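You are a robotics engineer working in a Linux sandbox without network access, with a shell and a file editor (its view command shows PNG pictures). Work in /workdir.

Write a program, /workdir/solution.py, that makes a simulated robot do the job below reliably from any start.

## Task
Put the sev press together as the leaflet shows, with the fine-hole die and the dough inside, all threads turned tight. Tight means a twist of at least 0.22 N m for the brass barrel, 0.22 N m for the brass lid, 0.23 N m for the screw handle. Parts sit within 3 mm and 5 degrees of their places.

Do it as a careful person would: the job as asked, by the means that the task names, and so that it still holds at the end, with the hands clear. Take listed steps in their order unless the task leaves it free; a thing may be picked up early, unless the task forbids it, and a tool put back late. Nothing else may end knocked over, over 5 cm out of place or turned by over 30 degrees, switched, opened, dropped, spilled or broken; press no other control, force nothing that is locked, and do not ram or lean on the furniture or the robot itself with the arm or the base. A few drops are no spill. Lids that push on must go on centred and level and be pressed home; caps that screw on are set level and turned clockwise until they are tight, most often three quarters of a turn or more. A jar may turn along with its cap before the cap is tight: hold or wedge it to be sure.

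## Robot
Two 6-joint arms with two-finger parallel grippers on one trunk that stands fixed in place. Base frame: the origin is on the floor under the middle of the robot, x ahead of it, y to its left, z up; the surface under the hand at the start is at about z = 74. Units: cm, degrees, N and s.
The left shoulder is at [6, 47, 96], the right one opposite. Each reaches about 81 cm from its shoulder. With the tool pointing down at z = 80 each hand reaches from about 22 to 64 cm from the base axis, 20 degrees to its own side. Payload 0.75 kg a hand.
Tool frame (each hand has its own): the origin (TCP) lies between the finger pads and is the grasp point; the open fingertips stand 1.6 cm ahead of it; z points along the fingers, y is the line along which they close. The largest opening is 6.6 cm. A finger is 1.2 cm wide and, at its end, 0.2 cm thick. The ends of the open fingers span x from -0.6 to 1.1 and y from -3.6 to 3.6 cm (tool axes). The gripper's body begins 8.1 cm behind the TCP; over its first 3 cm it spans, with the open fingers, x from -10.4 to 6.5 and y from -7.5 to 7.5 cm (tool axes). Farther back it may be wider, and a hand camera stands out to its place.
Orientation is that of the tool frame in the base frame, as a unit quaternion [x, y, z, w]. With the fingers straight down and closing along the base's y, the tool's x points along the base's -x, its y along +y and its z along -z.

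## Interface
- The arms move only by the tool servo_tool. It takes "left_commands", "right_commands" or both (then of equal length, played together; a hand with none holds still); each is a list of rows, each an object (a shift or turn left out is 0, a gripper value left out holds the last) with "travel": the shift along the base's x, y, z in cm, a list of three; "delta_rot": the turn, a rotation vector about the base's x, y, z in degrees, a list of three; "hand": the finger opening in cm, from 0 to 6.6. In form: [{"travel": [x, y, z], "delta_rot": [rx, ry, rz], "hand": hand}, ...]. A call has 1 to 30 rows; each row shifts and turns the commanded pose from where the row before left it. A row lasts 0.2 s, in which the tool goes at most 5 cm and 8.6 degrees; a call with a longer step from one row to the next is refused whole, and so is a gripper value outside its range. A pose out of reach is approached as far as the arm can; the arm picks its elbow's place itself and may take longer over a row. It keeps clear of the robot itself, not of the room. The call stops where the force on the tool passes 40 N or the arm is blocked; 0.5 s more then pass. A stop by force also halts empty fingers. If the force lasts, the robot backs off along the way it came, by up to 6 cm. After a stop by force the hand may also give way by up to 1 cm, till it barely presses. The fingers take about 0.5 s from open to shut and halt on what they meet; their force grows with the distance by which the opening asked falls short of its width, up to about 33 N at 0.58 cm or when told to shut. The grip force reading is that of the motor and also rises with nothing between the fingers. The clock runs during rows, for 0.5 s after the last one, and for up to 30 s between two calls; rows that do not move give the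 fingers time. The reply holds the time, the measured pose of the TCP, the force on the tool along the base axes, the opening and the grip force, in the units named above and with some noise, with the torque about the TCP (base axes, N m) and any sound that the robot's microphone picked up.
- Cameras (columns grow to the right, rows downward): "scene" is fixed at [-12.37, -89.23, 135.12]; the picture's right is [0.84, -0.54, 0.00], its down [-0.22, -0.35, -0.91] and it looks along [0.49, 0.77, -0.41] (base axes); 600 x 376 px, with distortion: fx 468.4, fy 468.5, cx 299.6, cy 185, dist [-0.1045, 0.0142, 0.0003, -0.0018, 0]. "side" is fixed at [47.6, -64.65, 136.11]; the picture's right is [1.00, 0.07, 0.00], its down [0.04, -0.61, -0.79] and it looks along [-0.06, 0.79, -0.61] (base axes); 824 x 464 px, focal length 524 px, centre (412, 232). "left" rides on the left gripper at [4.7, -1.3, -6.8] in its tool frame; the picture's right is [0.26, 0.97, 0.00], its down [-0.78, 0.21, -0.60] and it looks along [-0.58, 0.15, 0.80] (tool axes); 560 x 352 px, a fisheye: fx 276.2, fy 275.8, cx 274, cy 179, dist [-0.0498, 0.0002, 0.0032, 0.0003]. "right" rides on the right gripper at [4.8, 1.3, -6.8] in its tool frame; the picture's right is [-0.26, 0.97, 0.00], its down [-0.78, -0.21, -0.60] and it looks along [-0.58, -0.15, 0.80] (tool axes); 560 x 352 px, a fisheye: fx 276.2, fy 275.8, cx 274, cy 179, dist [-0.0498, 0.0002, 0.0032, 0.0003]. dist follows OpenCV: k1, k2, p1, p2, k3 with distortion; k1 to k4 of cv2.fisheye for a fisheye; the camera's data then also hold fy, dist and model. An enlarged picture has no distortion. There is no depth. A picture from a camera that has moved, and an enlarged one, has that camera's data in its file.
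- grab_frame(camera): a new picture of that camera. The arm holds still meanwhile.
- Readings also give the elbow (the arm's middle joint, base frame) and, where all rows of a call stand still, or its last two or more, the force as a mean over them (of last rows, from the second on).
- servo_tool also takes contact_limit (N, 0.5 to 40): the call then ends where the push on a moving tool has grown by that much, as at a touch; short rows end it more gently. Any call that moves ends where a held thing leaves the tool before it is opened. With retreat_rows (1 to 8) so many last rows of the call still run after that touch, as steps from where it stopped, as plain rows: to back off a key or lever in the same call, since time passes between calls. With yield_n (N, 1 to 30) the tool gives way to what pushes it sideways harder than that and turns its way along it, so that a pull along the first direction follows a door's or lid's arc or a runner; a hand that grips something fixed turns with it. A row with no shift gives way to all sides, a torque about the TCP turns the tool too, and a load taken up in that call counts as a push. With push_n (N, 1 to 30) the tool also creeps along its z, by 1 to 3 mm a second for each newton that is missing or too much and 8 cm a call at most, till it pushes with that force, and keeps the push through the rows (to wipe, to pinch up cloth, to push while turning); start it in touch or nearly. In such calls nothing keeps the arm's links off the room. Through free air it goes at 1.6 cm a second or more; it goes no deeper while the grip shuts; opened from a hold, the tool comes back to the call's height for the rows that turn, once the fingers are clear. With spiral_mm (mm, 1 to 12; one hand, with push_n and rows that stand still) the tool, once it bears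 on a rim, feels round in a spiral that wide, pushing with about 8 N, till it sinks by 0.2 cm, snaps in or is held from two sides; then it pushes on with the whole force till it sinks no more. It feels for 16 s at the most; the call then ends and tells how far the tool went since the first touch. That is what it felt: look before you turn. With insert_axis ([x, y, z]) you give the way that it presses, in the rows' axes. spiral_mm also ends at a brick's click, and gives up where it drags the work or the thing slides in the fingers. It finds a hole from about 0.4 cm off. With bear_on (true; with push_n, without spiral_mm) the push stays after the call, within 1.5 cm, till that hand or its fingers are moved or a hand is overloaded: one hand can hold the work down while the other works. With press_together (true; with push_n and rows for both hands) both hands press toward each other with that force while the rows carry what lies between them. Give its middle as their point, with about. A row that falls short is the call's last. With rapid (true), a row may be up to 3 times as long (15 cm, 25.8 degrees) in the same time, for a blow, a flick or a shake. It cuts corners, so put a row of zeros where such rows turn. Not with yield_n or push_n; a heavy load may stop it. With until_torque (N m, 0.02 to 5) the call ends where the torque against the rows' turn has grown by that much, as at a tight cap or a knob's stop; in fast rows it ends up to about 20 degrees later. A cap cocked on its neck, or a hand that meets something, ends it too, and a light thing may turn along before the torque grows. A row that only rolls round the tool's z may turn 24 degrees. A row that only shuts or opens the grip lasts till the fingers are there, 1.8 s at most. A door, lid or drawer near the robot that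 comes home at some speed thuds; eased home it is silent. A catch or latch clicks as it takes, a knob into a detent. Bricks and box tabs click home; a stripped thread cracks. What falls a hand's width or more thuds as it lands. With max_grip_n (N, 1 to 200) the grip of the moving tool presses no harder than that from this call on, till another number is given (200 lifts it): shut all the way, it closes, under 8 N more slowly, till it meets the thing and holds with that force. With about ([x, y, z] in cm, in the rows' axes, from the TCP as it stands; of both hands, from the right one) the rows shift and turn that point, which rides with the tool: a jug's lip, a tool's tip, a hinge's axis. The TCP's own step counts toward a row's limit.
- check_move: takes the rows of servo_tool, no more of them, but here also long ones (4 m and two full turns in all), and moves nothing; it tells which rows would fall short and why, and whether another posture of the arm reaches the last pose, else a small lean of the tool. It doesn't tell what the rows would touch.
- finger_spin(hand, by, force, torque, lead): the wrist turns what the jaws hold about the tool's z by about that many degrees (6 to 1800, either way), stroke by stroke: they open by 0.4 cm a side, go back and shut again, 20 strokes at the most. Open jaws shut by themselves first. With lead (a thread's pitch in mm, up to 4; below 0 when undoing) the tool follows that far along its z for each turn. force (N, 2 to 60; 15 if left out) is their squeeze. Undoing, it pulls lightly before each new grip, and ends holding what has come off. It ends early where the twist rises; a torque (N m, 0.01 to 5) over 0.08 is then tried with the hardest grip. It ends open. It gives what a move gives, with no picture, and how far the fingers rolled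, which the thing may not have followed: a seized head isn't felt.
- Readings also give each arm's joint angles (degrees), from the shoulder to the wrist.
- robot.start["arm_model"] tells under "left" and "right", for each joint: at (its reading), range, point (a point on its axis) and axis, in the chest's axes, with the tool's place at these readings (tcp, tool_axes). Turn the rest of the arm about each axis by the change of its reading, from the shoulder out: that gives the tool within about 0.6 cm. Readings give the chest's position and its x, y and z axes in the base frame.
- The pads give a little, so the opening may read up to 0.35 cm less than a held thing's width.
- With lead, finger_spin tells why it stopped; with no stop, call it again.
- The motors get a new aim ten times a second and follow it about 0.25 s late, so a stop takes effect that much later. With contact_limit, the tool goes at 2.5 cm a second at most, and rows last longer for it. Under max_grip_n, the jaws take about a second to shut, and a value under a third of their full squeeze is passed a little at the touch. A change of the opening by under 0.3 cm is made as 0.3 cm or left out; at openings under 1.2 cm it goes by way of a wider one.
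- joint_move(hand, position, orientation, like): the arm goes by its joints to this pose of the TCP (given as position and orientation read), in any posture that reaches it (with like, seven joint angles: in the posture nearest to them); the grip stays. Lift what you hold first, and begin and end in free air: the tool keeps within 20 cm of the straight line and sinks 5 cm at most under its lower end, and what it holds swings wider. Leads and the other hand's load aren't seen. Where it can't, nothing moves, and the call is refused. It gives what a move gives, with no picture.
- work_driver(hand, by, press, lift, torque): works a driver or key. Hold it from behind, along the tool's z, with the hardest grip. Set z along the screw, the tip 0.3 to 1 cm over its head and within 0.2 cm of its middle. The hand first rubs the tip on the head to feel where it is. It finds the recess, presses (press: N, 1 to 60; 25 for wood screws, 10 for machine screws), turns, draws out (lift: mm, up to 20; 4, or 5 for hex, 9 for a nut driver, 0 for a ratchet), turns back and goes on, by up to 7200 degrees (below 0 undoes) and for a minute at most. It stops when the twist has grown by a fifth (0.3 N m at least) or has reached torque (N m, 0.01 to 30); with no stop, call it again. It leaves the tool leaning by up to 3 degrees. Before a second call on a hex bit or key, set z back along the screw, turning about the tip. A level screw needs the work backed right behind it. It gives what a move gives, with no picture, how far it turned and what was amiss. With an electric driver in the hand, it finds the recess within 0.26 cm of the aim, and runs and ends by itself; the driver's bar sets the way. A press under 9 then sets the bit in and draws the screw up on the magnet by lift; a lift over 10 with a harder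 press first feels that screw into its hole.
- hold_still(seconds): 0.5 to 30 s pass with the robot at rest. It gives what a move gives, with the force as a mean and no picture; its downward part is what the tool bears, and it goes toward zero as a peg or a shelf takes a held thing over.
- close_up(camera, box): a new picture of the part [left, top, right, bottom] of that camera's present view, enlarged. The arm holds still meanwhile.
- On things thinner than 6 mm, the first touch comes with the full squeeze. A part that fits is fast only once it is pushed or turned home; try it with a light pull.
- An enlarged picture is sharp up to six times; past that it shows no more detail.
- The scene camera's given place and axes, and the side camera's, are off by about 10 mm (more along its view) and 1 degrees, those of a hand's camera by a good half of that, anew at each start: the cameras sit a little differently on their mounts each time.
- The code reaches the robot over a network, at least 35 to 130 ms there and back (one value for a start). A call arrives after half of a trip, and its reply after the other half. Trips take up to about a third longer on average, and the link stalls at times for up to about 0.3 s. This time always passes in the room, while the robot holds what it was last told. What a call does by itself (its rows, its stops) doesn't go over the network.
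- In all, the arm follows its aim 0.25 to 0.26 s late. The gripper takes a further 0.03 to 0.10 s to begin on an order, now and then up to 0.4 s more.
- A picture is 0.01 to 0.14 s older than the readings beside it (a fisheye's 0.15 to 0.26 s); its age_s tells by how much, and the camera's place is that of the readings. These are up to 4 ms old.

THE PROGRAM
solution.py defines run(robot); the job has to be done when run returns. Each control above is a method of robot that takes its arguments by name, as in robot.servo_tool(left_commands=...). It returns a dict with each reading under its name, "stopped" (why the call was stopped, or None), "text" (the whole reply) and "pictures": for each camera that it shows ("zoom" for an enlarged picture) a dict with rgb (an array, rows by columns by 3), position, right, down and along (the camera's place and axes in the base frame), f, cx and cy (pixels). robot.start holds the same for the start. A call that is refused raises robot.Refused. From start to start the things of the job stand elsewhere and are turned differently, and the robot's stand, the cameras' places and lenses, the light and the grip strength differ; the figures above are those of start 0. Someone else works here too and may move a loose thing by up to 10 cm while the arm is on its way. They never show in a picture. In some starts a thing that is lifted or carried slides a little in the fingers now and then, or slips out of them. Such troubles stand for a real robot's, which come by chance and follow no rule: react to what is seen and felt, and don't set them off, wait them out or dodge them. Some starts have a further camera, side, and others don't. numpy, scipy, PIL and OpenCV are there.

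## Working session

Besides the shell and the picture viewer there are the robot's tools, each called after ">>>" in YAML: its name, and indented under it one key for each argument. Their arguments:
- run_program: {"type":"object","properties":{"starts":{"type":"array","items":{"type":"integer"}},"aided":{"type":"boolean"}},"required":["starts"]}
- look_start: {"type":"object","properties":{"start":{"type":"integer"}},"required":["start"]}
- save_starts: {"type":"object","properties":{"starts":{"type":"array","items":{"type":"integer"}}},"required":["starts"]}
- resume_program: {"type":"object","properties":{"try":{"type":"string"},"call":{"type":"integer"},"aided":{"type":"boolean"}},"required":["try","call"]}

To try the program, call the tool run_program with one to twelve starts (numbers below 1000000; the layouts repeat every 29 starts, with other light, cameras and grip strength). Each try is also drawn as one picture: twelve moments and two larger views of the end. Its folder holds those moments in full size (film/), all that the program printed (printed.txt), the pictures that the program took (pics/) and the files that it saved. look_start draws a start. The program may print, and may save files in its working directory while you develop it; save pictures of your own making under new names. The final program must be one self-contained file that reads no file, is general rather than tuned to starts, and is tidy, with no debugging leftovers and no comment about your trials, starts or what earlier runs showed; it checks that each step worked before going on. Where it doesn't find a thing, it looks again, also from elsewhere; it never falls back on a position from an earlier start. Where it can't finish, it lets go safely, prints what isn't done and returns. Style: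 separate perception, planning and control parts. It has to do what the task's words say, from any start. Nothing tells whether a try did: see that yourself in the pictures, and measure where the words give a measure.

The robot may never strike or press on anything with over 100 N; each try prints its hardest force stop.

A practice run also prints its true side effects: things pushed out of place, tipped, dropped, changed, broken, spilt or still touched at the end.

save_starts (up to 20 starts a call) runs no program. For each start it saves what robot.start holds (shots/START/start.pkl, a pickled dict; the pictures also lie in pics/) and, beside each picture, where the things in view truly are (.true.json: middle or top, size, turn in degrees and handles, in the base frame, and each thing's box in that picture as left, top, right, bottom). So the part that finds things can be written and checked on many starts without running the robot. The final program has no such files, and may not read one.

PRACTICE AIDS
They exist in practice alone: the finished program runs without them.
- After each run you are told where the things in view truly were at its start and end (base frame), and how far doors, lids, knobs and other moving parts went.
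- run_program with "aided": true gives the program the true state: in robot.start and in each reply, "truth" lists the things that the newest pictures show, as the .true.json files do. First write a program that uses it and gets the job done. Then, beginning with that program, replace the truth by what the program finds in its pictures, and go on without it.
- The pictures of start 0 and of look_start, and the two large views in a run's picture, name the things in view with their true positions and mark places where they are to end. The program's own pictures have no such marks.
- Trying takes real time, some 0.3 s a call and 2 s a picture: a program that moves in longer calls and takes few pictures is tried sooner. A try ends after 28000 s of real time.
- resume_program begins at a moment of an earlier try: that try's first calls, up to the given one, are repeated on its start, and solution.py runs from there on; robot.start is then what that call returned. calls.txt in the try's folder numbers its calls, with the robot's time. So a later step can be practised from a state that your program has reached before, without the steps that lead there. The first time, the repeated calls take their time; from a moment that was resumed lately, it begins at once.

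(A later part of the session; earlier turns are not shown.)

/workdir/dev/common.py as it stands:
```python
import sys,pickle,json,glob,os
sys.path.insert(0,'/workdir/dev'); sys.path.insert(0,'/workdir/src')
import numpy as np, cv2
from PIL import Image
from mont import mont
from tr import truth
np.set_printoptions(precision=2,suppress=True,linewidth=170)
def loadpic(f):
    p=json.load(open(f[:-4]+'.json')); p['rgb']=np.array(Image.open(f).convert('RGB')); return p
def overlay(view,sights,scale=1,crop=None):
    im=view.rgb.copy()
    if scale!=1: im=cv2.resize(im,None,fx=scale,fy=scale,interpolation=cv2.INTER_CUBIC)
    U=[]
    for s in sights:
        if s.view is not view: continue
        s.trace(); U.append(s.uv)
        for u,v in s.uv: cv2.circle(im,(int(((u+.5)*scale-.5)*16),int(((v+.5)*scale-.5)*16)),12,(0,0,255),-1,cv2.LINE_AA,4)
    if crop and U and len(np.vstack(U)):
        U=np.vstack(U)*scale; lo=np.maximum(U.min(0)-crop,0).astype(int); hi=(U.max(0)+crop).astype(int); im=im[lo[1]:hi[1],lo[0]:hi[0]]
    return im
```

```bash
cd /workdir && cat src/d_vision.py
```

```text
from c_models import *  # DEV

# ======================================================================================
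# Perception, part 1: pictures, and fitting the things' edges to them.
# ======================================================================================

EDGE_SLACK = 2.5

# Each stuff's hues, as a line in (log red/green, log green/blue) from the table's hue, and their scatter.
HUES = {'table': ((-0.03, 0.0), (0.0, 0.02), 0.035), 'grey': ((0.07, -0.04), (0.17, 0.03), 0.035),
        'wood': ((0.22, 0.21), (0.35, 0.39), 0.04), 'dough': ((0.1, 0.33), (0.26, 0.54), 0.04),
        'brass': ((0.27, 0.7), (0.55, 2.2), 0.075), 'red': ((0.45, 0.02), (1.1, 0.1), 0.06),
        'brown': ((0.5, 0.27), (0.75, 0.45), 0.055), 'blue': ((-0.08, -0.25), (-0.6, -0.8), 0.05)}
STUFFS = list(HUES)


def camera_pose(picture):
    axes = np.array([picture['right'], picture['down'], picture['along']]).T
    return pose(picture['position'], Rotation.from_matrix(axes).as_matrix())


def sample(image, uv, how=cv2.INTER_LINEAR):
    """The image's values at pixel positions of any array shape; the last axis holds the channels."""
    flat = uv.reshape(-1, 2).astype(np.float32)
    count = len(flat)
    if not count:
        return np.zeros(uv.shape[:-1] + (image.shape[2] if image.ndim == 3 else 1,), np.float32)
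    flat = np.vstack([flat, np.zeros((-count % 1024, 2), np.float32)]).reshape(-1, 1024, 2)
    values = cv2.remap(image, flat, None, how)
    return values.reshape(flat.shape[0] * 1024, -1)[:count].reshape(*uv.shape[:-1], -1)


class Estimate:
    """A pose with its uncertainty: shifts of its pivot and turns about that, in base axes."""

    def __init__(self, guess, spread=None, pivot=(0, 0, 0), axes=None):
        self.pose, self.guess, self.pivot = guess.copy(), guess.copy(), np.array(pivot, float)
        self.weight = self.covariance = None
        if spread is not None:
            spread = np.asarray(spread, float)
            self.covariance = np.diag(spread ** 2) if spread.ndim == 1 else spread
            if axes is not None:
                frame = np.kron(np.eye(2), axes)
                self.covariance = frame @ self.covariance @ frame.T
            self.weight = np.linalg.inv(self.covariance)

    @property
    def centre(self):
        return carry(self.pose, self.pivot)

    @property
    def offset(self):
        return np.r_[self.centre - carry(self.guess, self.pivot), turn_vector(self.pose[:3, :3] @ self.guess[:3, :3].T)]

    def step(self, change):
        self.pose = shifted(turned(self.pose, change[3:], self.centre), change[:3])


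class Calibration:
    """What an arm's readings miss: an offset of each joint, and of the hand camera on its mount.
    Also the hue in which that camera sees the table."""

    def __init__(self, chain, mount):
        self.chain, self.mount = chain, mount
        self.offset = np.zeros(12)
        self.weight = np.diag(1 / np.array([1.2, 0.6, 0.7, 2.5, 2.5, 2.5, 0.5, 0.5, 0.9, 0.4, 0.4, 0.3]) ** 2)
        self.table_hue = np.array([-0.08, 0.06])

    def step(self, change):
        self.offset = self.offset + change

    def camera(self, reading):
        return self.chain.forward(reading + self.offset[:6]) @ self.mount @ pose(self.offset[6:9], turn(self.offset[9:]))

    def gradient(self, reading):
        """The camera's shift and turn per unit of each offset."""
        camera = self.camera(reading)
        return np.c_[self.chain.jacobian(reading + self.offset[:6], camera[:3, 3]), np.kron(np.eye(2), camera[:3, :3])]


class View:
    """A hand camera's picture with its fisheye lens. eye is the estimate of where the camera truly was."""

    def __init__(self, picture, calibration, reading, opening=6.6):
        self.rgb = np.asarray(picture['rgb'])
        self.height, self.width = self.rgb.shape[:2]
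        self.calibration, self.reading = calibration, reading
        self.eye = Estimate(calibration.camera(reading))
        self.focal = np.array([picture['f'], picture['fy']], float)
        self.middle = np.array([picture['cx'], picture['cy']], float)
        self.dist = np.asarray(picture['dist'], float)
        self.usable, self.lit = self._masks(opening)
        self._slopes = {}

    def _masks(self, opening):
        """Where the picture is clear of the hand's own fingers and of the lens's rim; and where it is not dark."""
        fingers = np.zeros(self.rgb.shape[:2], np.uint8)
        sections = [(z, *finger_section(z)) for z in np.linspace(1.6, -6.4, 11)]
        for side, pair in itertools.product((-1, 1), zip(sections, sections[1:])):
            corners = [(x, side * (opening / 2 + y), z) for z, left, right, thick in pair for x in (left, right) for y in (0.2, thick)]
            outline = self.pixels(carry(inverse(self.eye.pose) @ self.tool, corners))
            cv2.fillConvexPoly(fingers, cv2.convexHull(outline.astype(np.int32)), 1)
        smooth = cv2.GaussianBlur(self.rgb, (0, 0), 1.5).astype(int)
        dark = (smooth.max(2) < 85 + 80 * fingers) & (smooth.max(2) - smooth.min(2) < 18 + 6 * fingers)
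        dark = cv2.morphologyEx(dark.astype(np.uint8), cv2.MORPH_OPEN, np.ones((7, 7), np.uint8))
        rows, columns = np.indices(fingers.shape)
        rim = np.hypot(columns - self.middle[0], rows - self.middle[1]) > 0.95 * self.focal[0]
        blind = dark * (cv2.dilate(fingers, np.ones((31, 31), np.uint8)) | rim)
        return [np.pad(1 - cv2.dilate(mask, np.ones((9, 9), np.uint8))[2:-2, 2:-2], 2) for mask in (blind, dark)]

    def hue(self):
        light = np.log(cv2.GaussianBlur(self.rgb, (0, 0), 0.8).astype(np.float32) + 6)
        return light[..., :2] - light[..., 1:]

    def stuffs(self):
        """For each pixel, 1 + the index of the stuff that it shows; 0 where it is dark or a finger is in the way."""
        misses = []
        for start, end, scatter in HUES.values():
            along, off = np.subtract(end, start, dtype=np.float32), self.hue - (self.calibration.table_hue + start).astype(np.float32)
            share = np.clip(off @ along / (along @ along), 0, 1)
            misses.append(np.linalg.norm(off - share[..., None] * along, axis=-1) / scatter)
        return (np.argmin(misses, 0) + 1).astype(np.uint8) * self.lit

    @property
    def tool(self):
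        return self.calibration.chain.forward(self.reading + self.calibration.offset[:6])

    def pixels(self, points):
        """Where points of the camera's frame show."""
        x, y, z = points[..., 0], points[..., 1], points[..., 2]
        r = np.hypot(x, y) + 1e-9
        a = np.minimum(np.arctan2(r, z), 1.5)
        k, s = self.dist, a * a
        scale = a * (1 + s * (k[0] + s * (k[1] + s * (k[2] + s * k[3])))) / r
        return np.stack([x * scale, y * scale], -1) * self.focal + self.middle

    def project(self, points):
        """Where points of the base frame show."""
        return self.pixels(carry(inverse(self.eye.pose), points))

    def shows(self, uv):
        return sample(self.usable, np.clip(uv, -9, 9999))[..., 0] > 0

    def slope(self, uv, normals, blur):
        """The change of colour per pixel across the normals."""
        if blur not in self._slopes:
            smooth = cv2.GaussianBlur(np.sqrt(self.rgb.astype(np.float32)), (0, 0), blur)
            self._slopes[blur] = [cv2.Sobel(smooth, cv2.CV_32F, *order, scale=blur / 8) for order in ((1, 0), (0, 1))]
        du, dv = self._slopes[blur]
        return np.linalg.norm(sample(du, uv) * normals[..., :1] + sample(dv, uv) * normals[..., 1:], axis=-1)


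class Sight:
    """One thing in one view; in_front lists the (shape, estimate) pairs that may hide it."""

    def __init__(self, view, shape, estimate, in_front=()):
        self.view, self.shape, self.estimate, self.in_front = view, shape, estimate, in_front
        self.points = np.zeros((0, 3))
        self.agreement = 0.0

    def trace(self, spacing=4.0):
        """Choose points on the edges that should show, about so many pixels apart."""
        view, place = self.view, self.estimate.pose
        eye = view.eye.pose[:3, 3]
        step = float(np.clip(spacing * norm(self.estimate.centre - eye) / view.focal[0], 0.1, 1.0))
        points, tangents = self.shape.edges(carry(inverse(place), eye), step)
        world = carry(place, points)
        uv = view.project(world)
        keep = view.shows(uv)
        for shape, other in self.in_front:
            if other is not self.estimate and keep.any():
                back = inverse(other.pose)
                keep[keep] = ~shape.hides(carry(back, eye), carry(back, world[keep]))
        self.points, self.uv = points[keep], uv[keep]
        along = unit(view.project(carry(place, self.points + 0.01 * tangents[keep])) - self.uv)
        self.normals = np.c_[-along[:, 1], along[:, 0]]

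    def search(self, reach):
        """Find the picture's strongest edges within reach of each point, across its own edge."""
        self.trace()
        blur = 0.8 if reach < 10 else 1.5
        offsets = np.arange(-reach, reach + 0.1, 0.5 if reach < 10 else 1.0)
        uv = self.uv[:, None] + offsets[:, None] * self.normals[:, None]
        slope = self.view.slope(uv, self.normals[:, None], blur)
        before, here, after = slope[:, :-2], slope[:, 1:-1], slope[:, 2:]
        peaks = np.where((here > before) & (here >= after) & self.view.shows(uv[:, 1:-1]), here, 0)
        where = offsets[1:-1] + 0.5 * (offsets[1] - offsets[0]) * (after - before) / np.maximum(2 * here - before - after, 1e-6)
        best = np.argsort(-peaks, axis=1)[:, :5]
        strength = np.take_along_axis(peaks, best, 1) ** 2
        self.strength = strength / (strength + 0.25 ** 2)
        self.found = np.where(strength > 0, np.take_along_axis(where, best, 1), 0)

    def pull(self, blur):
        """For each point: its miss in pixels, its weight, and the miss's gradient in the base frame."""
        view = self.view
        world = carry(self.estimate.pose, self.points)
        local = carry(inverse(view.eye.pose), world)
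        uv = view.pixels(local)
        gradient = np.stack([((view.pixels(local + 0.01 * e) - uv) * self.normals).sum(1) for e in np.eye(3)], 1) * 100
        misses = self.found - ((uv - self.uv) * self.normals).sum(1, keepdims=True)
        chance = self.strength * np.exp(-0.5 * (misses / blur) ** 2)
        total = chance.sum(1)
        self.agreement = float(chance.max(1).mean()) if len(total) else 0.0
        miss = (chance * misses).sum(1) / np.maximum(total, 1e-9)
        return world, miss, total / (total + 0.15), gradient @ view.eye.pose[:3, :3].T


def fit(sights, reach=8.0, calibrate=False):
    """Move the uncertain estimates of things and cameras till the things' edges lie on the pictures' edges.
    With calibrate, each camera is tied to its arm's calibration, which is fitted as well."""
    views = list(dict.fromkeys(sight.view for sight in sights))
    free = [sight.estimate for sight in sights] + [view.eye for view in views]
    free += [view.calibration for view in views if calibrate]
    spans, size = {}, 0
    for estimate in free:
        if estimate.weight is not None and estimate not in spans:
            spans[estimate] = np.arange(size, size + len(estimate.weight))
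            size += len(estimate.weight)
    ties = {view.eye: view for view in views if calibrate}
    for stage in [reach / 2 ** i for i in range(4) if reach / 2 ** i > 4] + [4.0, 3.0]:
        for sight in sights:
            sight.search(stage)
        for blur in np.geomspace(stage / 2, max(stage / 5, 0.8), 5):
            matrix, vector = np.zeros((size, size)), np.zeros(size)
            for estimate, span in spans.items():
                rows = np.eye(len(span))
                if estimate in ties:
                    calibration, reading = ties[estimate].calibration, ties[estimate].reading
                    estimate.guess = calibration.camera(reading)
                    rows, span = np.c_[rows, -calibration.gradient(reading)], np.r_[span, spans[calibration]]
                matrix[np.ix_(span, span)] += rows.T @ estimate.weight @ rows
                vector[span] -= rows.T @ estimate.weight @ estimate.offset
            for sight in sights:
                world, miss, weight, gradient = sight.pull(blur)
                moved = [(e, sign) for e, sign in ((sight.estimate, 1), (sight.view.eye, -1)) if e in spans]
                if moved:
                    rows = np.hstack([sign * np.c_[gradient, np.radians(np.cross(world - e.centre, gradient))]
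                                      for e, sign in moved])
                    span = np.concatenate([spans[e] for e, _ in moved])
                    weight = weight / (EDGE_SLACK * blur) ** 2
                    matrix[np.ix_(span, span)] += rows.T @ (rows * weight[:, None])
                    vector[span] += rows.T @ (miss * weight)
            change = np.linalg.solve(matrix, vector)
            for estimate, span in spans.items():
                estimate.step(change[span])


def agreement(sights):
    """The share of the sights' edge points that lie on an edge of their picture."""
    counts = np.array([len(sight.points) for sight in sights])
    return float(counts @ [sight.agreement for sight in sights] / max(counts.sum(), 30))


def fit_near(views, shape, prior, reaches, in_front=(), scatter=1.0, enough=1.0):
    """Fit from a prior estimate and from guesses round it, since shiny brass has many false fits: once for each
    of the reaches, or till the agreement is enough. Gives the best estimate and its agreement, less a little for
    straying from the prior."""
    chance, best, top = np.random.default_rng(0), None, -np.inf
    for count, reach in enumerate(reaches):
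        estimate = Estimate(prior.guess, prior.covariance, prior.pivot)
        estimate.step(scatter * min(count, 1) * chance.multivariate_normal(np.zeros(6), prior.covariance))
        sights = [Sight(view, shape, estimate, in_front) for view in views]
        fit(sights, reach)
        score = agreement(sights) - 0.004 * estimate.offset @ estimate.weight @ estimate.offset
        if score > top:
            best, top = estimate, score
        if top > enough:
            break
    return best, top
```

```bash
cd /workdir && cat src/f_plan.py src/c_models.py
```

```text
from e_scene import *  # DEV

# ======================================================================================
# Planning: room for the hand, routes, places to look from and ways to hold a part.
# ======================================================================================

OPEN = 6.6
DOWN = np.diag([-1.0, 1.0, -1.0])
FREE_SIGHT = unit([0.0, -0.25, 1.0])   # a ray of the hand camera that passes clear of the fingers


def _skin(low, high, step):
    """Points on the faces of a box."""
    axes = [np.linspace(a, b, int(abs(b - a) / step) + 2) for a, b in zip(low, high)]
    points = np.stack(np.meshgrid(*axes), -1).reshape(-1, 3)
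    return points[((points == low) | (points == high)).any(1)]


HAND_BODY = np.vstack([_skin((-3.5, -7.5, -12), (3.2, 7.5, -8.1), 1.8), _skin((3.2, -2.8, -9), (6.5, 2.8, -6), 1.8),
                       _skin((-11.5, -2.8, -16), (-3.5, 2.8, -8.6), 2.2), _skin((-3, -3, -23), (3, 3, -12), 3.0)])


def hand_points(opening, shut_to=None):
    """Points on the hand, and the room that each should have. With shut_to, the fingers' whole sweep."""
    fingers = []
    for z in (1.6, 1.1, 0.5, -0.2, -1.0, -2.0, -3.5, -5.0, -6.5):
        left, right, thick = finger_section(z)
        inner = (opening if shut_to is None else shut_to) / 2
        for y in np.linspace(inner, opening / 2 + thick, 2 if shut_to is None else 3):
            fingers += [(x, side * y, z) for x in np.linspace(left, right, 3 if z > 0 else 5) for side in (-1, 1)]
    points = np.vstack([fingers, HAND_BODY])
    return points, np.interp(points[:, 2], (-8, -2, 1.6), (1.0, 0.45, 0.2))


class Terrain:
    """The height of what stands on the table, and how much room points have over and beside it."""

    CELL, CORNER, CELLS = 0.25, np.array([0.0, -85.0]), (400, 680)
    ROOMS = (0.0, 0.25, 0.5, 1.0, 2.0, 3.0)

    def __init__(self, things):
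        self.height = np.full(self.CELLS, TABLE, np.float32)
        for shape, place in [(PLATFORM, STANDING), *things]:
            corners = carry(place, shape.corners)
            low, high = self._cells(corners.min(0) - 0.3), self._cells(corners.max(0) + 0.3)
            span = np.s_[low[0]:high[0] + 1, low[1]:high[1] + 1]
            ground = np.mgrid[span].transpose(1, 2, 0) * self.CELL + self.CORNER
            self.height[span] = np.fmax(self.height[span], np.fmax.reduce(shape.heights(place, ground)))
        discs = [cv2.getStructuringElement(cv2.MORPH_ELLIPSE, (2 * round(room / self.CELL) + 1,) * 2) for room in self.ROOMS]
        self.grown = np.stack([cv2.dilate(self.height, disc) for disc in discs], -1)

    def _cells(self, points):
        return np.clip(np.round((points[..., :2] - self.CORNER) / self.CELL), 0, np.array(self.CELLS) - 1).astype(int)

    def under(self, points):
        cells = self._cells(np.asarray(points))
        return self.height[cells[..., 0], cells[..., 1]]

    def room(self, points):
        cells = self._cells(points)
        return np.minimum(points[..., 2:].astype(np.float32) - self.grown[cells[..., 0], cells[..., 1]], self.ROOMS).max(-1)

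    def spare(self, chain, q, points, needs):
        """The least room, beyond what it needs, of any point of the hand or the forearm in each posture."""
        tool, joints, _ = chain.links(q)
        world = points @ np.swapaxes(tool[..., :3, :3], -1, -2) + tool[..., None, :3, 3]
        forearm = joints[..., 2:3, :] + np.linspace(0, 1, 8)[:, None] * (joints[..., 3:4, :] - joints[..., 2:3, :])
        return np.minimum((self.room(world) - needs).min(-1), self.room(forearm - 3 * Z).min(-1) - 1)


def straight(chain, start, goal):
    """The joint angles along a straight move between two poses, or None if it leaves the arm's range."""
    shift, spin = goal[:3, 3] - start[:3, 3], turn_vector(goal @ inverse(start))
    shares = np.linspace(0, 1, int(max(norm(shift) / 0.7, norm(spin) / 3)) + 2)[1:]
    path = chain.solve(np.array([pose(start[:3, 3] + s * shift, turn(s * spin) @ start[:3, :3]) for s in shares]))
    sound = chain.margin(path).min() > -6 and (len(path) < 2 or np.abs(np.diff(path, axis=0)).max() < 60)
    return path if sound else None


def route(chain, start, goal, terrain, points, needs):
    """A path of joint angles that keeps well clear of the terrain, as low as it can; else the one with the most room;
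    None if none is clear."""
    def raised(q, by):
        tool = chain.forward(q)
        wrist = chain.links(q - by * np.eye(6)[1])[1][3]
        lifted = chain.solve(pose(wrist + chain.hand * tool[:3, 2], tool[:3, :3]))
        return lifted if chain.margin(lifted) > -4 and np.abs(lifted - q).max() < 70 else q - by * np.eye(6)[1]

    ends = terrain.spare(chain, np.array([start, goal]), points, needs)
    best, least = None, np.inf
    for first, last in sorted(itertools.product((0, 4, 8, 14, 22, 32), repeat=2), key=sum):
        marks = [start, raised(start, first), raised(goal, last), goal]
        path = np.vstack([np.linspace(a, b, int(np.abs(b - a).max() / 1.5) + 2)[1:] for a, b in zip(marks, marks[1:])])
        spare = terrain.spare(chain, path, points, needs)
        away = np.array([np.abs(path - end).max(1) for end in (start, goal)])
        wanted, needed = (np.minimum((away * gain + ends[:, None] - 0.3).min(0), most) for gain, most in ((0.12, 1.2), (0.02, 0.3)))
        lack = np.maximum(wanted - spare, 0).sum()
        if lack == 0:
            return path
        if lack < least - 0.3 and (spare >= needed).all():
            best, least = path, lack
    return best


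def viewpoints(calibration, target, distance, terrain, points, needs):
    """Postures in which the hand camera sees the target from above, with the camera's poses."""
    chain = calibration.chain
    back = inverse(calibration.mount)
    tools = []
    for lean, around in [(0, 0)] + [(lean, a) for lean in (15, 30, 45, 58) for a in range(0, 360, 30)]:
        ray = turn(lean * heading(around)) @ -Z
        axes = turn(swing(FREE_SIGHT, ray))
        tools += [pose(target - distance * ray, turn(roll * ray) @ axes) @ back for roll in range(0, 360, 30)]
    q = chain.solve(np.array(tools))
    q = q[chain.margin(q) > 8]
    q = q[terrain.spare(chain, q, points, needs) > 1.5]
    return q, chain.forward(q) @ calibration.mount


class Hold:
    """A way to hold a part: the tool's pose in the part's frame. The pads meet at `point`, `bite` behind their
    tips and `aside` off their middle; they close along the y of `axes`, and the tool leans by `tilt` about that
    line, camera up."""

    def __init__(self, point, width, tilt, bite, axes=np.eye(3), aside=0.0, dislike=0.0):
        self.pinch = np.array([0.25 + aside, 0, 1.6 - bite])
        self.tool = pose(point, axes @ turn(tilt * Y) @ DOWN) @ pose(-self.pinch)
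        self.width, self.tilt, self.opening = width, tilt, min(OPEN, width + 2.2)
        self.dislike = dislike + (abs(tilt) / 45) ** 1.5 * (1 if tilt > 0 else 2.5)


def _shallow(floor, width, tilt, yaw=0, dislike=0.0):
    """A hold on a low rim, near the fingers' lowest corner, which comes down to the height `floor`."""
    aside = -0.3 * float(np.clip(tilt / 24, -1, 1))
    height = floor + 0.35 * math.cos(math.radians(tilt)) + (0.65 - abs(aside)) * abs(math.sin(math.radians(tilt)))
    return Hold(height * Z, width, tilt, 0.35, turn(yaw * Z), aside, dislike)


def _handle_holds():
    """Holds on the lying handle, leaning along the rod that they pinch: on its screw, or on an arm of its bar."""
    holds = []
    for lean, sense in itertools.product((-36, -24, -12, 0, 12, 24, 36), (1, -1)):
        aside, bite = -0.3 * float(np.clip(lean / 24, -1, 1)), 0.5 - abs(lean) / 240
        holds.append(Hold((4.0 - abs(lean) / 60) * Z, 0.9, 90 * sense + lean, bite, turn(90 * Z), aside))
        holds += [Hold((x, 0, BAR_Z), 1.3, lean, bite + 0.15, turn(-90 * X) @ turn((90 - 90 * sense) * Z), aside, np.inf) for x in (-3.2, 3.2)]
    return holds


def _spins(step, flip_at=None):
    spins = [upright((0, 0, 0), spin) for spin in range(0, 360, step)]
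    return np.array(spins + [pose(2 * flip_at * Z, turn(180 * X)) @ spin for spin in spins if flip_at])


class Thread:
    """A part's thread: its turns and pitch, the torque to tighten it with, how many turns more are tried if it
    doesn't bind, and the holds by which it is turned."""

    def __init__(self, turns, pitch, torque, spare, height, width, bite):
        self.turns, self.pitch, self.torque, self.spare = turns, pitch, torque, spare
        self.holds = [Hold(height * Z, width, tilt, bite) for tilt in range(0, -80, -12)]


class Part:
    """How a part is handled. seat: the height over the stand's foot at which it comes to rest. Over that: release,
    where the fingers may leave it; entry, where it meets the press; over, where it may move freely sideways.
    spins: turns that leave it the same. firm: whether it can be rubbed along a rim without swinging in the grip.
    pinned: whether it goes on the stand's pins."""

    def __init__(self, seat, release, entry, over, holds, spins=_spins(15), force=200, thread=None, firm=True, pinned=False):
        self.seat, self.release, self.entry, self.over = seat, release, entry, over
        self.holds, self.spins, self.force, self.thread = holds, spins, force, thread
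        self.firm, self.pinned = firm, pinned

    def height(self, turns):
        """Its height in the press after so many turns down its thread."""
        return self.seat - min(turns, self.thread.turns) * self.thread.pitch


LEANS = (-30, -15, 0, 12, 24, 36, 48)
STEEP = (-90, -75, -60, -45, 60, 75, 90, 105)
PARTS = {
    'dish': Part(1.2, 0.0, 0.4, 7.2, [Hold((0, 5.62, 2.0), 0.2, tilt, 0.55, turn(-14 * X) @ turn(flip * Z))
                                      for tilt in (-24, -12, 0, 12, 24) for flip in (0, 180)]),
    'yoke': Part(4.42, 0.0, 1.95, 3.75, [_shallow(1.35, 5.44, tilt, yaw, abs(yaw - 90) / 75) for tilt in LEANS
                                         for yaw in range(0, 180, 15)], _spins(180), pinned=True),
    'die': Part(6.3, 0.2, 0.55, 2.35, [_shallow(0.5, 4.96, tilt) for tilt in LEANS]),
    'barrel': Part(6.1, 0.0, 0.75, 3.4, [Hold(5.4 * Z, 5.48, tilt, 0.9) for tilt in LEANS + STEEP],
                   thread=Thread(3, 0.15, 0.32, 1.0, 7.0, 5.48, 0.9)),
    'dough': Part(6.5, 5.2, 7.75, 9.55, [Hold(height * Z, 4.2, tilt, 0.7, dislike=dislike) for tilt in LEANS + STEEP
                                         for height, dislike in ((4.3, 0), (3.5, 0.6))], _spins(15, 2.8), force=4),
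    'piston': Part(12.1, 0.9, 2.15, 3.95, [Hold(2.6 * Z, 1.38, tilt, 0.6) for tilt in (*LEANS, 60)]),
    'lid': Part(13.68, 0.0, 0.6, 3.6, [Hold(3.0 * Z, 2.94, tilt, 0.8) for tilt in (*LEANS, 60)],
                thread=Thread(3, 0.15, 0.25, 0.6, 2.9, 2.94, 0.8)),
    'handle': Part(16.45, 0.0, 0.75, 2.55, _handle_holds(), _spins(180), thread=Thread(4, 0.2, 0.35, 2.5, BAR_Z, 2.4, 0.7), firm=False),
}


def strain(chain, tools, hold, terrain, back=5.0, lift=4.0):
    """How awkward each of these tool poses is to come to, to work at and to leave; inf where it can't be done."""
    shape, tools = tools.shape[:-2], tools.reshape(-1, 4, 4)
    result = np.full(len(tools), np.inf)
    poses = np.stack([tools, tools, tools])
    poses[1, :, :3, 3] -= back * tools[:, :3, 2]
    poses[2, :, 2, 3] += lift
    q = chain.solve(poses)
    margin = chain.margin(q).min(0)
    able = np.flatnonzero((margin > 0) & (tools[:, 2, 2] < 0.1) & (np.abs(q - q[0]).max((0, 2)) < 45))
    points, needs = hand_points(hold.opening, hold.width)
    for batch in np.array_split(able, len(able) // 400 + 1):
        spare = terrain.spare(chain, q[:2, batch], points, needs).min(0)
        cost = np.exp(-margin[batch] / 8) * 2 + np.exp(-np.maximum(spare, 0) / 0.25) + np.abs(q[0, batch, 3]) / 120
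        result[batch] = np.where(spare >= 0, cost, np.inf)
    return result.reshape(shape)


def best_holds(chain, part, places, terrain, lift=4.0):
    """Each row of places holds poses of a part that are as good as each other. For each row and each hold:
    the least strain, and the tool's pose for it."""
    tools = places[:, :, None] @ np.array([hold.tool for hold in part.holds])
    cost = strain(chain, tools, part.holds[0], terrain, lift=lift)
    best = cost.argmin(1)[:, None]
    return np.take_along_axis(cost, best, 1)[:, 0], np.take_along_axis(tools, best[..., None, None], 1)[:, 0]


def seats(part):
    """The poses, in the stand's frame, in which a part may come to rest in the press."""
    return pose(part.seat * Z) @ (_spins(15) if part.thread else part.spins)


def free_spots(scene, name, terrain, rests=None):
    """Poses in which the part can be left on level ground among the boards: in its own rests, or in these."""
    kind, centre = KINDS[name], scene.place('stand')[:3, 3]
    spots = []
    for rest, period in rests or kind.rests:
        for yaw in range(0, max(period, 1), 45):
            place = upright((0, 0, 0), yaw) @ rest
            outline = carry(place, kind.shape.skin)[:, :2]
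            outline = np.vstack([outline / 2, outline + 1.5 * unit(outline)])
            for offset in itertools.product(np.arange(-14, 11, 3), np.arange(-45, 46, 3)):
                point = centre[:2] + offset
                ground = terrain.under(outline + point)
                apart = all(norm(point - other) > 5 for _, other in spots[-12:])
                if np.ptp(ground) < 0.3 and ground.max() < TABLE + 1.3 and apart and scene.on_table(outline + point):
                    spots.append((shifted(place, (*point, np.median(ground))), point))
    return np.array([place for place, _ in spots]).reshape(-1, 4, 4)


class Move:
    """One trip of a part in one hand: to the press, or to a spot from which it can be taken in a better way."""

    def __init__(self, side, hold, tool, spot=None):
        self.side, self.hold, self.tool, self.spot = side, hold, tool, spot


HOP = 3.0   # the strain that putting a part down and taking it again is worth


def plan_move(chains, scene, name, shunned=()):
    """The next move on a part's easiest way to the press, or None. Holds that are shunned cost more."""
    part, sides, stand = PARTS[name], list(chains), scene.place('stand')
    terrain = Terrain(scene.shapes([name]))

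    def reach(places, lift=4.0):
        return zip(*(best_holds(chains[side], part, places, terrain, lift) for side in sides))

    picks, tools = reach((scene.place(name) @ part.spins)[None])
    picks = np.array(picks)[:, 0] + [[1.5 * shunned.count((side, hold)) for hold in part.holds] for side in sides]
    finals = np.array(next(reach((shifted(stand, (part.release + 0.15) * Z) @ seats(part))[None], part.over - part.release)))[:, 0]
    finals += [hold.dislike for hold in part.holds]
    total, spots = (picks + finals)[:, None], []
    if total.min() > finals.min() + HOP + 2:
        spots = free_spots(scene, name, terrain)
    if len(spots):
        via = np.array(next(reach(spots[:, None] @ part.spins)))
        onward = (via + finals[:, None]).min((0, 2))
        onward = np.minimum(onward, (via + (via + onward[:, None]).min(1, keepdims=True)).min((0, 2)) + HOP)
        way = sum(np.linalg.norm((spots - end)[:, :2, 3], axis=1) for end in (scene.place(name), stand))
        total = np.concatenate([total, picks[:, None] + via + (onward + way / 60)[:, None] + HOP], 1)
    if np.isinf(total.min()):
        return None
    side, spot, hold = np.unravel_index(total.argmin(), total.shape)
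    move = Move(sides[side], part.holds[hold], tools[side][0, hold], spots[spot - 1] if spot else None)
    move.cost = total.min()  # DEV
    return move


ARC_STEP = 10
BACK_OFF = 3.5   # how far the hand draws back between two strokes


def plan_stroke(chains, scene, name, last_side, slipping):
    """The move that grips a screwed part so that it can be turned farthest clockwise, and that arc; or None.
    Where the pads are slipping on the handle's hub, the stroke has to bring them up against its bar."""
    holds, terrain = PARTS[name].thread.holds, Terrain(scene.shapes([name]))
    tools = (scene.place(name) @ _spins(ARC_STEP))[:, None] @ np.array([hold.tool for hold in holds])
    lead = -wrap(np.arange(0, 360, ARC_STEP), 180)[:, None] * (name == 'handle')
    tilts = np.abs([hold.tilt for hold in holds])
    allowed = np.abs(lead - 5) <= np.interp(tilts, (24, 72), (25, 5))
    best, top = None, -np.inf
    for side, chain in chains.items():
        cost, q = strain(chain, tools, holds[0], terrain, BACK_OFF, 0.5), chain.solve(tools)
        passable = np.isfinite(cost + np.roll(cost, 1, 0)) & (np.abs(q - np.roll(q, 1, 0)).max(-1) < 3 * ARC_STEP)
        going = np.cumprod([np.roll(passable, step, 0) for step in range(30)], axis=0)
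        gains = going * [np.roll(1 - 0.3 * np.minimum(cost, 3), step, 0) for step in range(30)]
        arcs = ARC_STEP * going.sum(0)
        worth = gains.sum(0) / 4 - tilts / 50 - np.abs(lead) / 40 - np.minimum(cost, 3) / 2 - 1.5 * (side != last_side)
        worth -= slipping * np.maximum(60 - arcs - lead, 0)
        worth[~allowed | (arcs < 2 * ARC_STEP)] = -np.inf
        yaw, hold = np.unravel_index(worth.argmax(), worth.shape)
        if worth[yaw, hold] > top:
            top, best = worth[yaw, hold], (Move(side, holds[hold], tools[yaw, hold]), arcs[yaw, hold])
            best[0].lead = lead[yaw, 0]  # DEV
    return best
from b_kinematics import *  # DEV

# ======================================================================================
# The things of the job. Each has its origin in the middle of its foot and z upward.
# ======================================================================================

TABLE = 74.0
PIN_X = 7.75
BAR_Z = 6.9
SOCKET = pose((0, -9.5, 0))


def _post(x):
    return Moved(Lathe([(0.88, 1.0), (0.88, 4.45), (0.37, 4.45), (0.37, 6.1), (0.2, 6.4), (0, 6.4)], [1], 'grey'), pose(x * X))


def _hole(x):
    return Moved(Lathe([(0.43, 1.0), (0.44, 1.0)], [0]), pose(x * X))


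STAND = Shape(Block((-9.45, -6.2, 0.05), (9.45, 6.2, 0.95), 'red'),
              Lathe([(4.35, 1.0), (4.35, 1.4), (4.1, 1.4), (4.1, 1.0)], [1], 'grey'),
              _post(-PIN_X), _post(PIN_X))
DISH = Shape(Lathe([(0, 0), (4.0, 0), (4.0, 0.7), (5.52, 1.17), (5.9, 2.7), (5.7, 2.7), (5.35, 1.25), (4.05, 0.85),
                    (3.9, 0.2), (0, 0.2)], [3, 4, 5, 7], 'grey'))
YOKE = Shape(Lathe([(2.0, 0), (3.6, 0), (3.6, 1.2), (2.72, 1.2), (2.72, 2.4), (2.53, 2.4), (2.53, 1.85), (2.0, 1.85),
                    (2.0, 0)], [0, 1, 2, 3, 4, 7]),
             Block((3.4, -1.07, 0), (8.95, 1.07, 1.0)), Block((-8.95, -1.07, 0), (-3.4, 1.07, 1.0)),
             _hole(-PIN_X), _hole(PIN_X))
DIE = Shape(Lathe([(0, 0), (2.48, 0), (2.48, 1.4), (2.3, 1.35), (2.3, 0.2), (0, 0.2)], [1, 2, 3]))
BARREL = Shape(Lathe([(2.9, 0), (3.17, 0), (3.17, 1.2), (2.74, 1.2), (2.74, 8.6), (2.56, 8.6), (2.56, 1.2), (2.85, 1.0),
                      (2.9, 0)], [0, 1, 2, 3, 4, 5]))
DOUGH = Shape(Lathe([(0, 0), (1.5, 0), (1.92, 0.18), (2.1, 0.6), (2.1, 5.0), (1.92, 5.42), (1.5, 5.6), (0, 5.6)], [],
                    'dough', range(1, 7)))
PISTON = Shape(Lathe([(0, 0), (2.48, 0), (2.48, 0.8), (0.69, 0.8), (0.69, 3.15), (0.5, 3.35), (0, 3.35)], [1, 2, 3, 5]))
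LID = Shape(Lathe([(2.85, 0), (3.17, 0), (3.17, 1.35), (1.47, 1.35), (1.47, 4.0), (0.69, 4.0), (0.5, 3.8), (0.5, 1.0),
                   (2.85, 1.0), (2.85, 0)], [1, 2, 3, 4, 6]))
HANDLE = Shape(Lathe([(0, 0), (0.3, 0), (0.45, 0.2), (0.45, 6.0)], [1], 'grey'),
               Lathe([(0, 6.0), (1.2, 6.0), (1.2, 7.58), (1.0, 7.8), (0, 7.8)], [1, 2, 3]),
               Moved(Lathe([(0, -5), (0.46, -5), (0.65, -4.77), (0.65, 4.77), (0.46, 5), (0, 5)], [1, 4], 'brown'),
                     pose(BAR_Z * Z, turn(90 * Y))))
DIE_BOARD = Shape(Block((-11, -15, 0), (11, 15, 1), 'wood'))
BARREL_BOARD = Shape(Block((-9.5, -13, 0), (9.5, 13, 1), 'wood'),
                     Moved(Lathe([(1.4, 1.0), (1.4, 4.2), (0.7, 4.2), (0.55, 4.0), (0.55, 1.0)], [1, 3], 'wood'), SOCKET))
LEAFLET = Shape(Block((-21, 0, 0), (21, 0.3, 30), 'grey'))
PLATFORM = Shape(Block((0, -70, TABLE), (16.5, 70, 86), 'grey'))   # the robot's own, with the room that it keeps

STANDING = np.eye(4)


def _lying(height, middle, slope=0.0):
    """A thing on its side, with its axis along x and the point `middle` of that axis at this height."""
    return pose(height * Z, turn((90 + slope) * Y) @ turn(90 * Z)) @ pose(-middle * Z)


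class Kind:
    """A sort of thing: its shape, the height of its middle, whether it is round, and the ways in which it comes
    to rest. A rest is a pose over a point of the table and the angle after which it looks the same (0: any)."""

    def __init__(self, shape, middle, rests, is_round=True):
        self.shape, self.middle, self.rests, self.is_round = shape, middle * Z, rests, is_round


KINDS = {
    'stand': Kind(STAND, 0.5, [(STANDING, 180)], False),
    'die board': Kind(DIE_BOARD, 0.5, [(STANDING, 180)], False),
    'barrel board': Kind(BARREL_BOARD, 0.5, [(STANDING, 360)], False),
    'leaflet': Kind(LEAFLET, 0, [(pose(0.35 * Z, turn(-30 * X)), 360)], False),
    'dish': Kind(DISH, 1.4, [(STANDING, 0)]),
    'yoke': Kind(YOKE, 1.0, [(STANDING, 180)], False),
    'die': Kind(DIE, 0.7, [(STANDING, 0)]),
    'barrel': Kind(BARREL, 4.3, [(STANDING, 0), (_lying(3.0, 4.3, 3.3), 360)]),
    'dough': Kind(DOUGH, 2.8, [(STANDING, 0), (_lying(2.1, 2.8), 180)]),
    'piston': Kind(PISTON, 1.0, [(STANDING, 0)]),
    'lid': Kind(LID, 1.5, [(STANDING, 0)]),
    'handle': Kind(HANDLE, 5.5, [(_lying(1.2, 5.5), 360), (_lying(1.05, 5.5, -7), 360)], False),
}
KINDS['star die'] = KINDS['die']


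def finger_section(z):
    """A finger's span along the tool's x, and its thickness, at this z of the tool."""
    return [np.interp(z, (-7, -3.5, 0, 1.6), ends) for ends in ((-2.9, -2.6, -0.85, -0.4), (2.9, 2.7, 1.3, 0.9), (2.8, 2.5, 0.75, 0.25))]
```

```bash
cd /workdir && cat src/g_control.py dev/devjob.py dev/offv.py dev/stub.sh
```

```text
from f_plan import *  # DEV

# ======================================================================================
# Control: one arm, moved along paths of true joint angles.
# ======================================================================================

DEAD_BAND = np.array([0.26, 0.53, 0.38, 0.1, 0.08, 0.24])   # degrees by which a moving joint trails its aim
STIFFNESS = np.array([0.7, 1.8, 2.2, 0.4, 0.7, 0.18])        # N m per degree
WEIGHTS = np.array([1.3, 1.3, 2.2])   # N at the elbow, the wrist and the hand that the motors leave to the joints


def steps_between(poses):
    """The shifts and the rotation vectors from each pose to the next."""
    turns = poses[1:, :3, :3] @ np.swapaxes(poses[:-1, :3, :3], 1, 2)
    return np.diff(poses[:, :3, 3], axis=0), Rotation.from_matrix(turns).as_rotvec(degrees=True)


class Arm:
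    def __init__(self, robot, side):
        self.robot, self.side = robot, side
        self.chain = Chain(robot.start, side)
        self.emptied = self.shut = False
        self._read(robot.start)
        mount = inverse(self.chain.forward(self.reading)) @ camera_pose(robot.start['pictures'][side])
        self.calibration = Calibration(self.chain, mount)
        self.aim, self.way = self.chain.forward(self.reading), np.zeros(6)
        self._note_drift()

    def _read(self, reply):
        """Take in a reply. The coarse joint readings are refined by the reading of the tool's pose."""
        side = self.side
        coarse = np.array(reply[side + '_joint angles'], float)[JOINTS]
        have = self.chain.forward(coarse)
        read = pose(reply[side + '_position'], Rotation.from_quat(reply[side + '_orientation']).as_matrix())
        noise = np.array([0.005] * 3 + [0.05] * 3)
        miss = np.r_[read[:3, 3] - have[:3, 3], turn_vector(read @ inverse(have))] / noise
        rows = self.chain.jacobian(coarse, have[:3, 3]) / noise[:, None]
        self.reading = coarse + np.linalg.solve(rows.T @ rows + np.eye(6) / 0.05 ** 2, rows.T @ miss)
        self.opening = float(reply[side + '_opening'])
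        self.force, self.torque = np.array(reply[side + '_contact_force']), np.array(reply[side + '_torque'])
        self.stopped = reply.get('stopped') or ''
        self.bound, self.short = 'torque' in self.stopped, 'out of reach' in reply.get('text', '')
        self.emptied |= 'left the tool' in self.stopped

    @property
    def q(self):
        return self.reading + self.calibration.offset[:6]

    @property
    def tool(self):
        return self.chain.forward(self.q)

    def look(self):
        picture = self.robot.grab_frame(camera=self.side)['pictures'][self.side]
        return View(picture, self.calibration, self.reading.copy(), self.opening)

    def send(self, aims, rest=1, hand=None, **options):
        """Take the command through these poses, one a row. Tells whether all rows ran."""
        marks = [self.aim]
        for aim in aims:
            start = marks[-1]
            shift, spin = aim[:3, 3] - start[:3, 3], turn_vector(aim @ inverse(start))
            parts = int(max(norm(shift) / 4.8, norm(spin) / 8.4)) + 1
            marks += [pose(start[:3, 3] + s * shift, turn(s * spin) @ start[:3, :3]) for s in np.arange(1, parts + 1) / parts]
        marks += [marks[-1]] * rest
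        rows = [{'travel': shift.round(5).tolist(), 'delta_rot': spin.round(5).tolist()}
                for shift, spin in zip(*steps_between(np.array(marks)))]
        if hand is not None:
            rows[0]['hand'] = float(hand)
        for first in range(0, len(rows), 30):
            self._read(self.robot.servo_tool(**{self.side + '_commands': rows[first:first + 30]}, **options))
            self.aim = marks[min(first + 30, len(rows))]
            if self.stopped or (self.short and 'until_torque' in options):
                self.goal, self.way, self.drift = self.q, np.zeros(6), (np.zeros(3), np.eye(3))
                self.aim = self.chain.forward(self.reading) if self.stopped else self._aim_for(self.q)
                return False
        return True

    def _command(self, q):
        """The command under which the joints, sagging under the arm's weight, rest at these true angles."""
        tool, points, axes = self.chain.links(q)
        loads = np.array([points[2], points[3], (points[3] + tool[:3, 3]) / 2])
        levers = (np.cross(loads[:, None] - points, -Z) * axes).sum(-1) / 100
        return self.chain.forward(q - self.calibration.offset[:6] - WEIGHTS @ levers / STIFFNESS)

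    def _aim_for(self, q):
        plain, (shift, spin) = self._command(q), self.drift
        return pose(plain[:3, 3] + shift, plain[:3, :3] @ spin)

    def _note_drift(self):
        """In free air: how far the aim is off the tool, beyond what weight and friction explain."""
        plain = self._command(self.q + DEAD_BAND * self.way)
        self.drift, self.goal = (self.aim[:3, 3] - plain[:3, 3], plain[:3, :3].T @ self.aim[:3, :3]), self.q

    def _lead(self, goals, push=None):
        """The aims that bring the joints to these true angles. In free air, it goes by how far they trail now;
        in touch, by how far they trailed before, and adds what makes the push (a force and its point in the tool)."""
        if push is None:
            self._note_drift()
        aims, turned_at = [], self.goal
        for goal in goals:
            moved = np.abs(goal - turned_at) > 0.06
            self.way = np.where(moved, np.sign(goal - turned_at), self.way)
            turned_at = np.where(moved, goal, turned_at)
            aims.append(self._aim_for(goal + DEAD_BAND * self.way + (0 if push is None else self._bend(goal, *push))))
        self.goal = goals[-1]
        return aims

    def _bend(self, q, force, point):
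        """How far the joints give under a force at a point of the tool."""
        lever = np.degrees(self.chain.jacobian(q, carry(self.chain.forward(q), point))[:3]) / 100
        return np.asarray(force) @ lever / STIFFNESS

    def follow(self, path, pace=1.0, push=None, **options):
        """Go along a path of joint angles, easing in and out. A pace of 1 is 17 cm or 35 degrees a second."""
        path = np.vstack([self.q if push is None else self.goal, path])
        shift, spin = steps_between(self.chain.forward(path))
        spans = np.maximum(np.linalg.norm(shift, axis=1) / 3.4, np.linalg.norm(spin, axis=1) / 7.0) / pace
        times = np.r_[0, np.cumsum(spans + 1e-6)]
        pieces = int(times[-1] / 23) + 1
        for piece in range(pieces):
            count = int(times[-1] / pieces) + 2
            speed = np.minimum(1, np.minimum(np.arange(count) + 1, count - np.arange(count)) / 2)
            at = (piece + np.cumsum(speed) / speed.sum()) * times[-1] / pieces
            goals = np.stack([np.interp(at, times, joint) for joint in path.T], 1)
            if not self.send(self._lead(goals, push), **options):
                return False
        return True

    def glide(self, goal, pace=0.4, **options):
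        """Go straight to a pose."""
        path = straight(self.chain, self.tool, goal)
        return path is not None and self.follow(path, pace, **options)

    def rise(self, height):
        """Go straight up, or swing up from the shoulder where the arm is too short for that."""
        path = straight(self.chain, self.tool, shifted(self.tool, height * Z))
        return self.follow([self.q - height * np.eye(6)[1]] if path is None else path, 0.3)

    def bear(self, tools, push, **options):
        """Aim at these poses, one a row, while touching something."""
        path = self.chain.solve(np.array(tools))
        return bool(np.isfinite(path).all()) and self.send(self._lead(path, push), **options)

    def relax(self):
        """Take all strain off what the hand touches."""
        self.way, self.goal = np.zeros(6), self.q
        return self.send([self._aim_for(self.q)], rest=0)

    def settle(self, goal, point=(0, 0, 0), within=0.1):
        """Work against the joints' friction till the point of the tool stands where it does at the goal pose.
        A joint that moves at all lands a little off, so only those move that are worth it."""
        target, scale = carry(goal, point), 1 / np.array([within, within, 0.2, 0.9, 0.9, 0.9])
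        for _ in range(7):
            here = carry(self.tool, point)
            miss = np.r_[target - here, turn_vector(goal @ inverse(self.tool))] * scale
            rows = self.chain.jacobian(self.q, here) * scale[:, None]
            best, least = None, min(0.8 * miss @ miss, miss @ miss - 0.5)
            for moved in itertools.product((0, 1), repeat=6):
                change = np.linalg.solve((rows * moved).T @ (rows * moved) + 0.1 * np.eye(6), (rows * moved).T @ miss)
                scatter = DEAD_BAND * np.where(change * self.way > 0, 0.25, 0.4) * moved
                left = np.sum((miss - rows @ change) ** 2) + np.sum((rows * scatter) ** 2)
                if left < least:
                    best, least = change, left
            if best is None or not self.send(self._lead([self.q + best]), rest=0):
                break
        self._note_drift()
        return norm((target - carry(self.tool, point))[:2])

    def grip(self, opening, force=200):
        self.emptied, self.shut = False, opening == 0
        return self.send([self.aim], rest=0, hand=opening, max_grip_n=force)
"""dev harness round the Job: truth notes, checkpoints"""
from devkit import *
from h_task import *
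from common import overlay
from PIL import Image
import glob,os
N={'stand':'press stand','die board':'die board','barrel board':'barrel board','dish':'catch dish','yoke':'brass yoke','die':'fine-hole die','barrel':'brass barrel','dough':'dough roll','piston':'brass piston','lid':'brass lid','handle':'screw handle','star die':'star die'}
def fmt(v): return f'{v:.2f}' if isinstance(v,(float,np.floating)) else str(v)
def attach(job,robot,pics=True):
    for a in job.arms.values(): a.robot=robot
    def rel(name):
        t,S=robot.T.get(N[name]),robot.T.get('press stand')
        if not t or not S: return None
        return np.array(t['centre'])-[*S['centre'][:2],74],t
    def note(tag,name=None,grasp=None,view=None,**k):
        views=k.pop('views',None)
        if 'dump' in k: pickle.dump(k.pop('dump'),open(f'dump{robot._n:04d}.pkl','wb'))
        if views:
            pickle.dump(([(v.calibration is job.arms['left'].calibration,v.reading,v.rgb,v.focal,v.middle,v.dist) for v in views],{h:a.calibration for h,a in job.arms.items()},job.scene,dict(robot.T)),open(f'views{robot._n:04d}.pkl','wb'))
        sc=job.scene; o=f'{robot._n} {tag} '+' '.join(f'{a}={fmt(b)}' for a,b in k.items())
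        name=name or (grasp.name if grasp else None)
        if name:
            p=grasp.pose if grasp else sc.place(name); r=rel(name); H=np.ptp(KINDS[name].shape.corners[:,2])
            mine=carry(p,H/2*Z)-sc.place('stand')[:3,3]; o+=f' {name} at {mine} tilt {angle(p[:3,2],Z):.1f}'
            if r and view is not None:
                o+=f" | err {mine-r[0]} truetilt {r[1]['tilt']}"
                if name in('yoke','handle'): o+=f" yawerr {wrap(bearing(p[:3,0])-bearing(sc.place('stand')[:3,0])-r[1]['yaw']+robot.T['press stand']['yaw'],180):.1f}"
            if grasp and tag=='held':
                d=grasp.place@grasp.hold.tool; o+=f' inhand {carry(d,grasp.hold.pinch)-grasp.hold.pinch} {turn_vector(d)}'
            if view is not None and pics and tag not in('held','screwed','inspect'):
                S=[Sight(view,KINDS[name].shape,Estimate(p))]
                if tag!='check' and 'stand' in sc.things: S.append(Sight(view,sc.press(),Estimate(sc.place('stand')),[(KINDS[name].shape,Estimate(p))]))
                Image.fromarray(overlay(view,S,2)).save(f'ov{robot._n:04d}_{tag}_{name}.jpg',quality=90)
        print(o,file=robot.log,flush=True)
    job.note=note; job.rel=rel
    import g_control
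    if not hasattr(g_control.Arm,'_look'): g_control.Arm._look=g_control.Arm.look
    def look(arm):
        v=arm._look(); G=job.grasp
        with open('looks.pkl','ab') as F: pickle.dump(dict(call=robot._n,side=arm.side,reading=arm.reading,opening=arm.opening,scene=job.scene,grasp=G and (G.name,G.place,G.hold),T=robot.T,off=arm.calibration.offset),F)
        return v
    g_control.Arm.look=look
def save(job,robot,tag):
    keep=(job.note,job.rel); job.note=job.rel=None
    for a in job.arms.values(): a.robot=None
    pickle.dump((job,robot._n,robot.T),open(f'ck_{tag}.pkl','wb')); print('CK',tag,'call',robot._n,'t',robot.now,file=robot.log,flush=True)
    for a in job.arms.values(): a.robot=robot
    job.note,job.rel=keep
def load(robot,run,tag):
    job,n,T=pickle.load(open(f'/workdir/runs/{run}/ck_{tag}.pkl','rb')); robot._n=n; T.update(robot.T); robot.T.update(T); attach(job,robot)
    for a in job.arms.values():
        a._note_drift(); a.short=False; a.shut=getattr(a,'shut',False)
    return job
def true_rel(job,robot,arm,name):
    arm.look(); r=job.rel(name); print('   TRUE',name,r[0],'tilt',r[1]['tilt'],'yaw',r[1]['yaw'],'z',r[1]['foot_top_z'],'stand',robot.T['press stand']['centre'],robot.T['press stand']['yaw'],flush=True)

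def found_report(job,robot):
    sc=job.scene; out=[]
    for n in (*PARTS,'star die','die board','barrel board','leaflet'):
        if n not in sc.things: out.append(f'{n}:MISSING'); continue
        if n not in PARTS or N[n] not in robot.T: continue
        p=sc.place(n); r,t=job.rel(n); e=carry(p,np.ptp(KINDS[n].shape.corners[:,2])/2*Z)-sc.place('stand')[:3,3]-r
        out.append(f"{n[:3]}:{sc.scores[n]:.2f}/{norm(e):.1f}/{angle(p[:3,2],Z)-t['tilt']:.0f}")
    print('FOUND',*out,file=robot.log,flush=True)
def full(robot,resume=None,total=4000,upto=None):
    """the whole job with checkpoints and a short summary"""
    import builtins,traceback,h_task
    robot=Spy(robot,total=total,calls=5000)
    def pr(*a,**k): builtins.print(robot._n,*a,flush=True); builtins.print(robot._n,'PRINT',*a,file=robot.log,flush=True)
    h_task.print=pr
    job=load(robot,*resume) if resume else Job(robot); attach(job,robot)
    cls=type(job); inst,surv=cls.install,cls.survey
    def install(self,name):
        if name in self.done: return
        save(self,robot,name)
        if name==upto: raise GiveUp('upto')
        inst(self,name)
    def survey(self):
        if 'stand' not in self.scene.things: surv(self); found_report(self,robot)
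    cls.install,cls.survey=install,survey
    if resume:
        sr=cls.search; cls.search=lambda self,name: None if name in self.done else sr(self,name)
    try: job.run()
    except Exception: traceback.print_exc(file=sys.stdout)
from common import *
from devjob import *
def ck(run,tag):
    job=pickle.load(open(f'/workdir/runs/{run}/ck_{tag}.pkl','rb'))[0]
    for a in job.arms.values(): a.calibration.__dict__.setdefault('table_hue',np.array([-0.08,0.06]))
    return job
def view(job,f,opening=6.6):
    h=f[:-4].split('_')[-1]; p=loadpic(f); c=job.arms[h].calibration; q=c.chain.solve(camera_pose(p)@inverse(c.mount))
    v=View(p,c,q,opening); v.side=h; v.file=f; return v
def views(job,run,opening={}):
    fs=sorted(glob.glob(f'/workdir/runs/{run}/pics/*.png'),key=lambda f:int(os.path.basename(f).split('_')[0]))
    return [view(job,f,opening.get(f[:-4].split('_')[-1],6.6)) for f in fs if f[:-4].split('_')[-1] in job.arms]
def at(job,run,call,opening=6.6):
    """the view taken in this call"""
    L=[l.split() for l in open(f'/workdir/runs/{run}/calls.txt')]
    k=sum(1 for l in L if l and l[0].isdigit() and int(l[0])<=call and 'grab_frame' in l)
    fs=sorted(glob.glob(f'/workdir/runs/{run}/pics/*.png'),key=lambda f:int(os.path.basename(f).split('_')[0]))
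    fs=[f for f in fs if int(os.path.basename(f).split('_')[0])>0]
    return view(job,fs[k-1],opening)
COL=np.array([(0,0,0),(90,160,140),(200,200,200),(200,150,90),(255,255,150),(255,180,0),(255,0,0),(120,50,0)],np.uint8)

def looks(run):
    """call -> record of each look; rec.view() gives the View"""
    job=ck(run,[os.path.basename(f)[3:-4] for f in glob.glob(f'/workdir/runs/{run}/ck_*.pkl')][0]); R=[]
    with open(f'/workdir/runs/{run}/looks.pkl','rb') as F:
        for _ in range(5000):
            try: R.append(pickle.load(F))
            except EOFError: break
    fs=sorted(glob.glob(f'/workdir/runs/{run}/pics/*.png'),key=lambda f:int(os.path.basename(f).split('_')[0]))
    fs=[f for f in fs if int(os.path.basename(f).split('_')[0])>0][-len(R):]
    class Rec:
        def view(s): return View(loadpic(s.file),job.arms[s.side].calibration,s.reading,s.opening)
    out={}
    for r,f in zip(R,fs):
        x=Rec(); x.__dict__.update(r); x.file=f; x.job=job; out[r['call']]=x
    return out
#!/bin/sh
# stub.sh ["args"]
printf 'import sys\nsys.path.insert(0,"/workdir/dev")\nfrom devjob import *\ndef run(robot): full(robot%s)\n' "$1" > /workdir/solution.py
```

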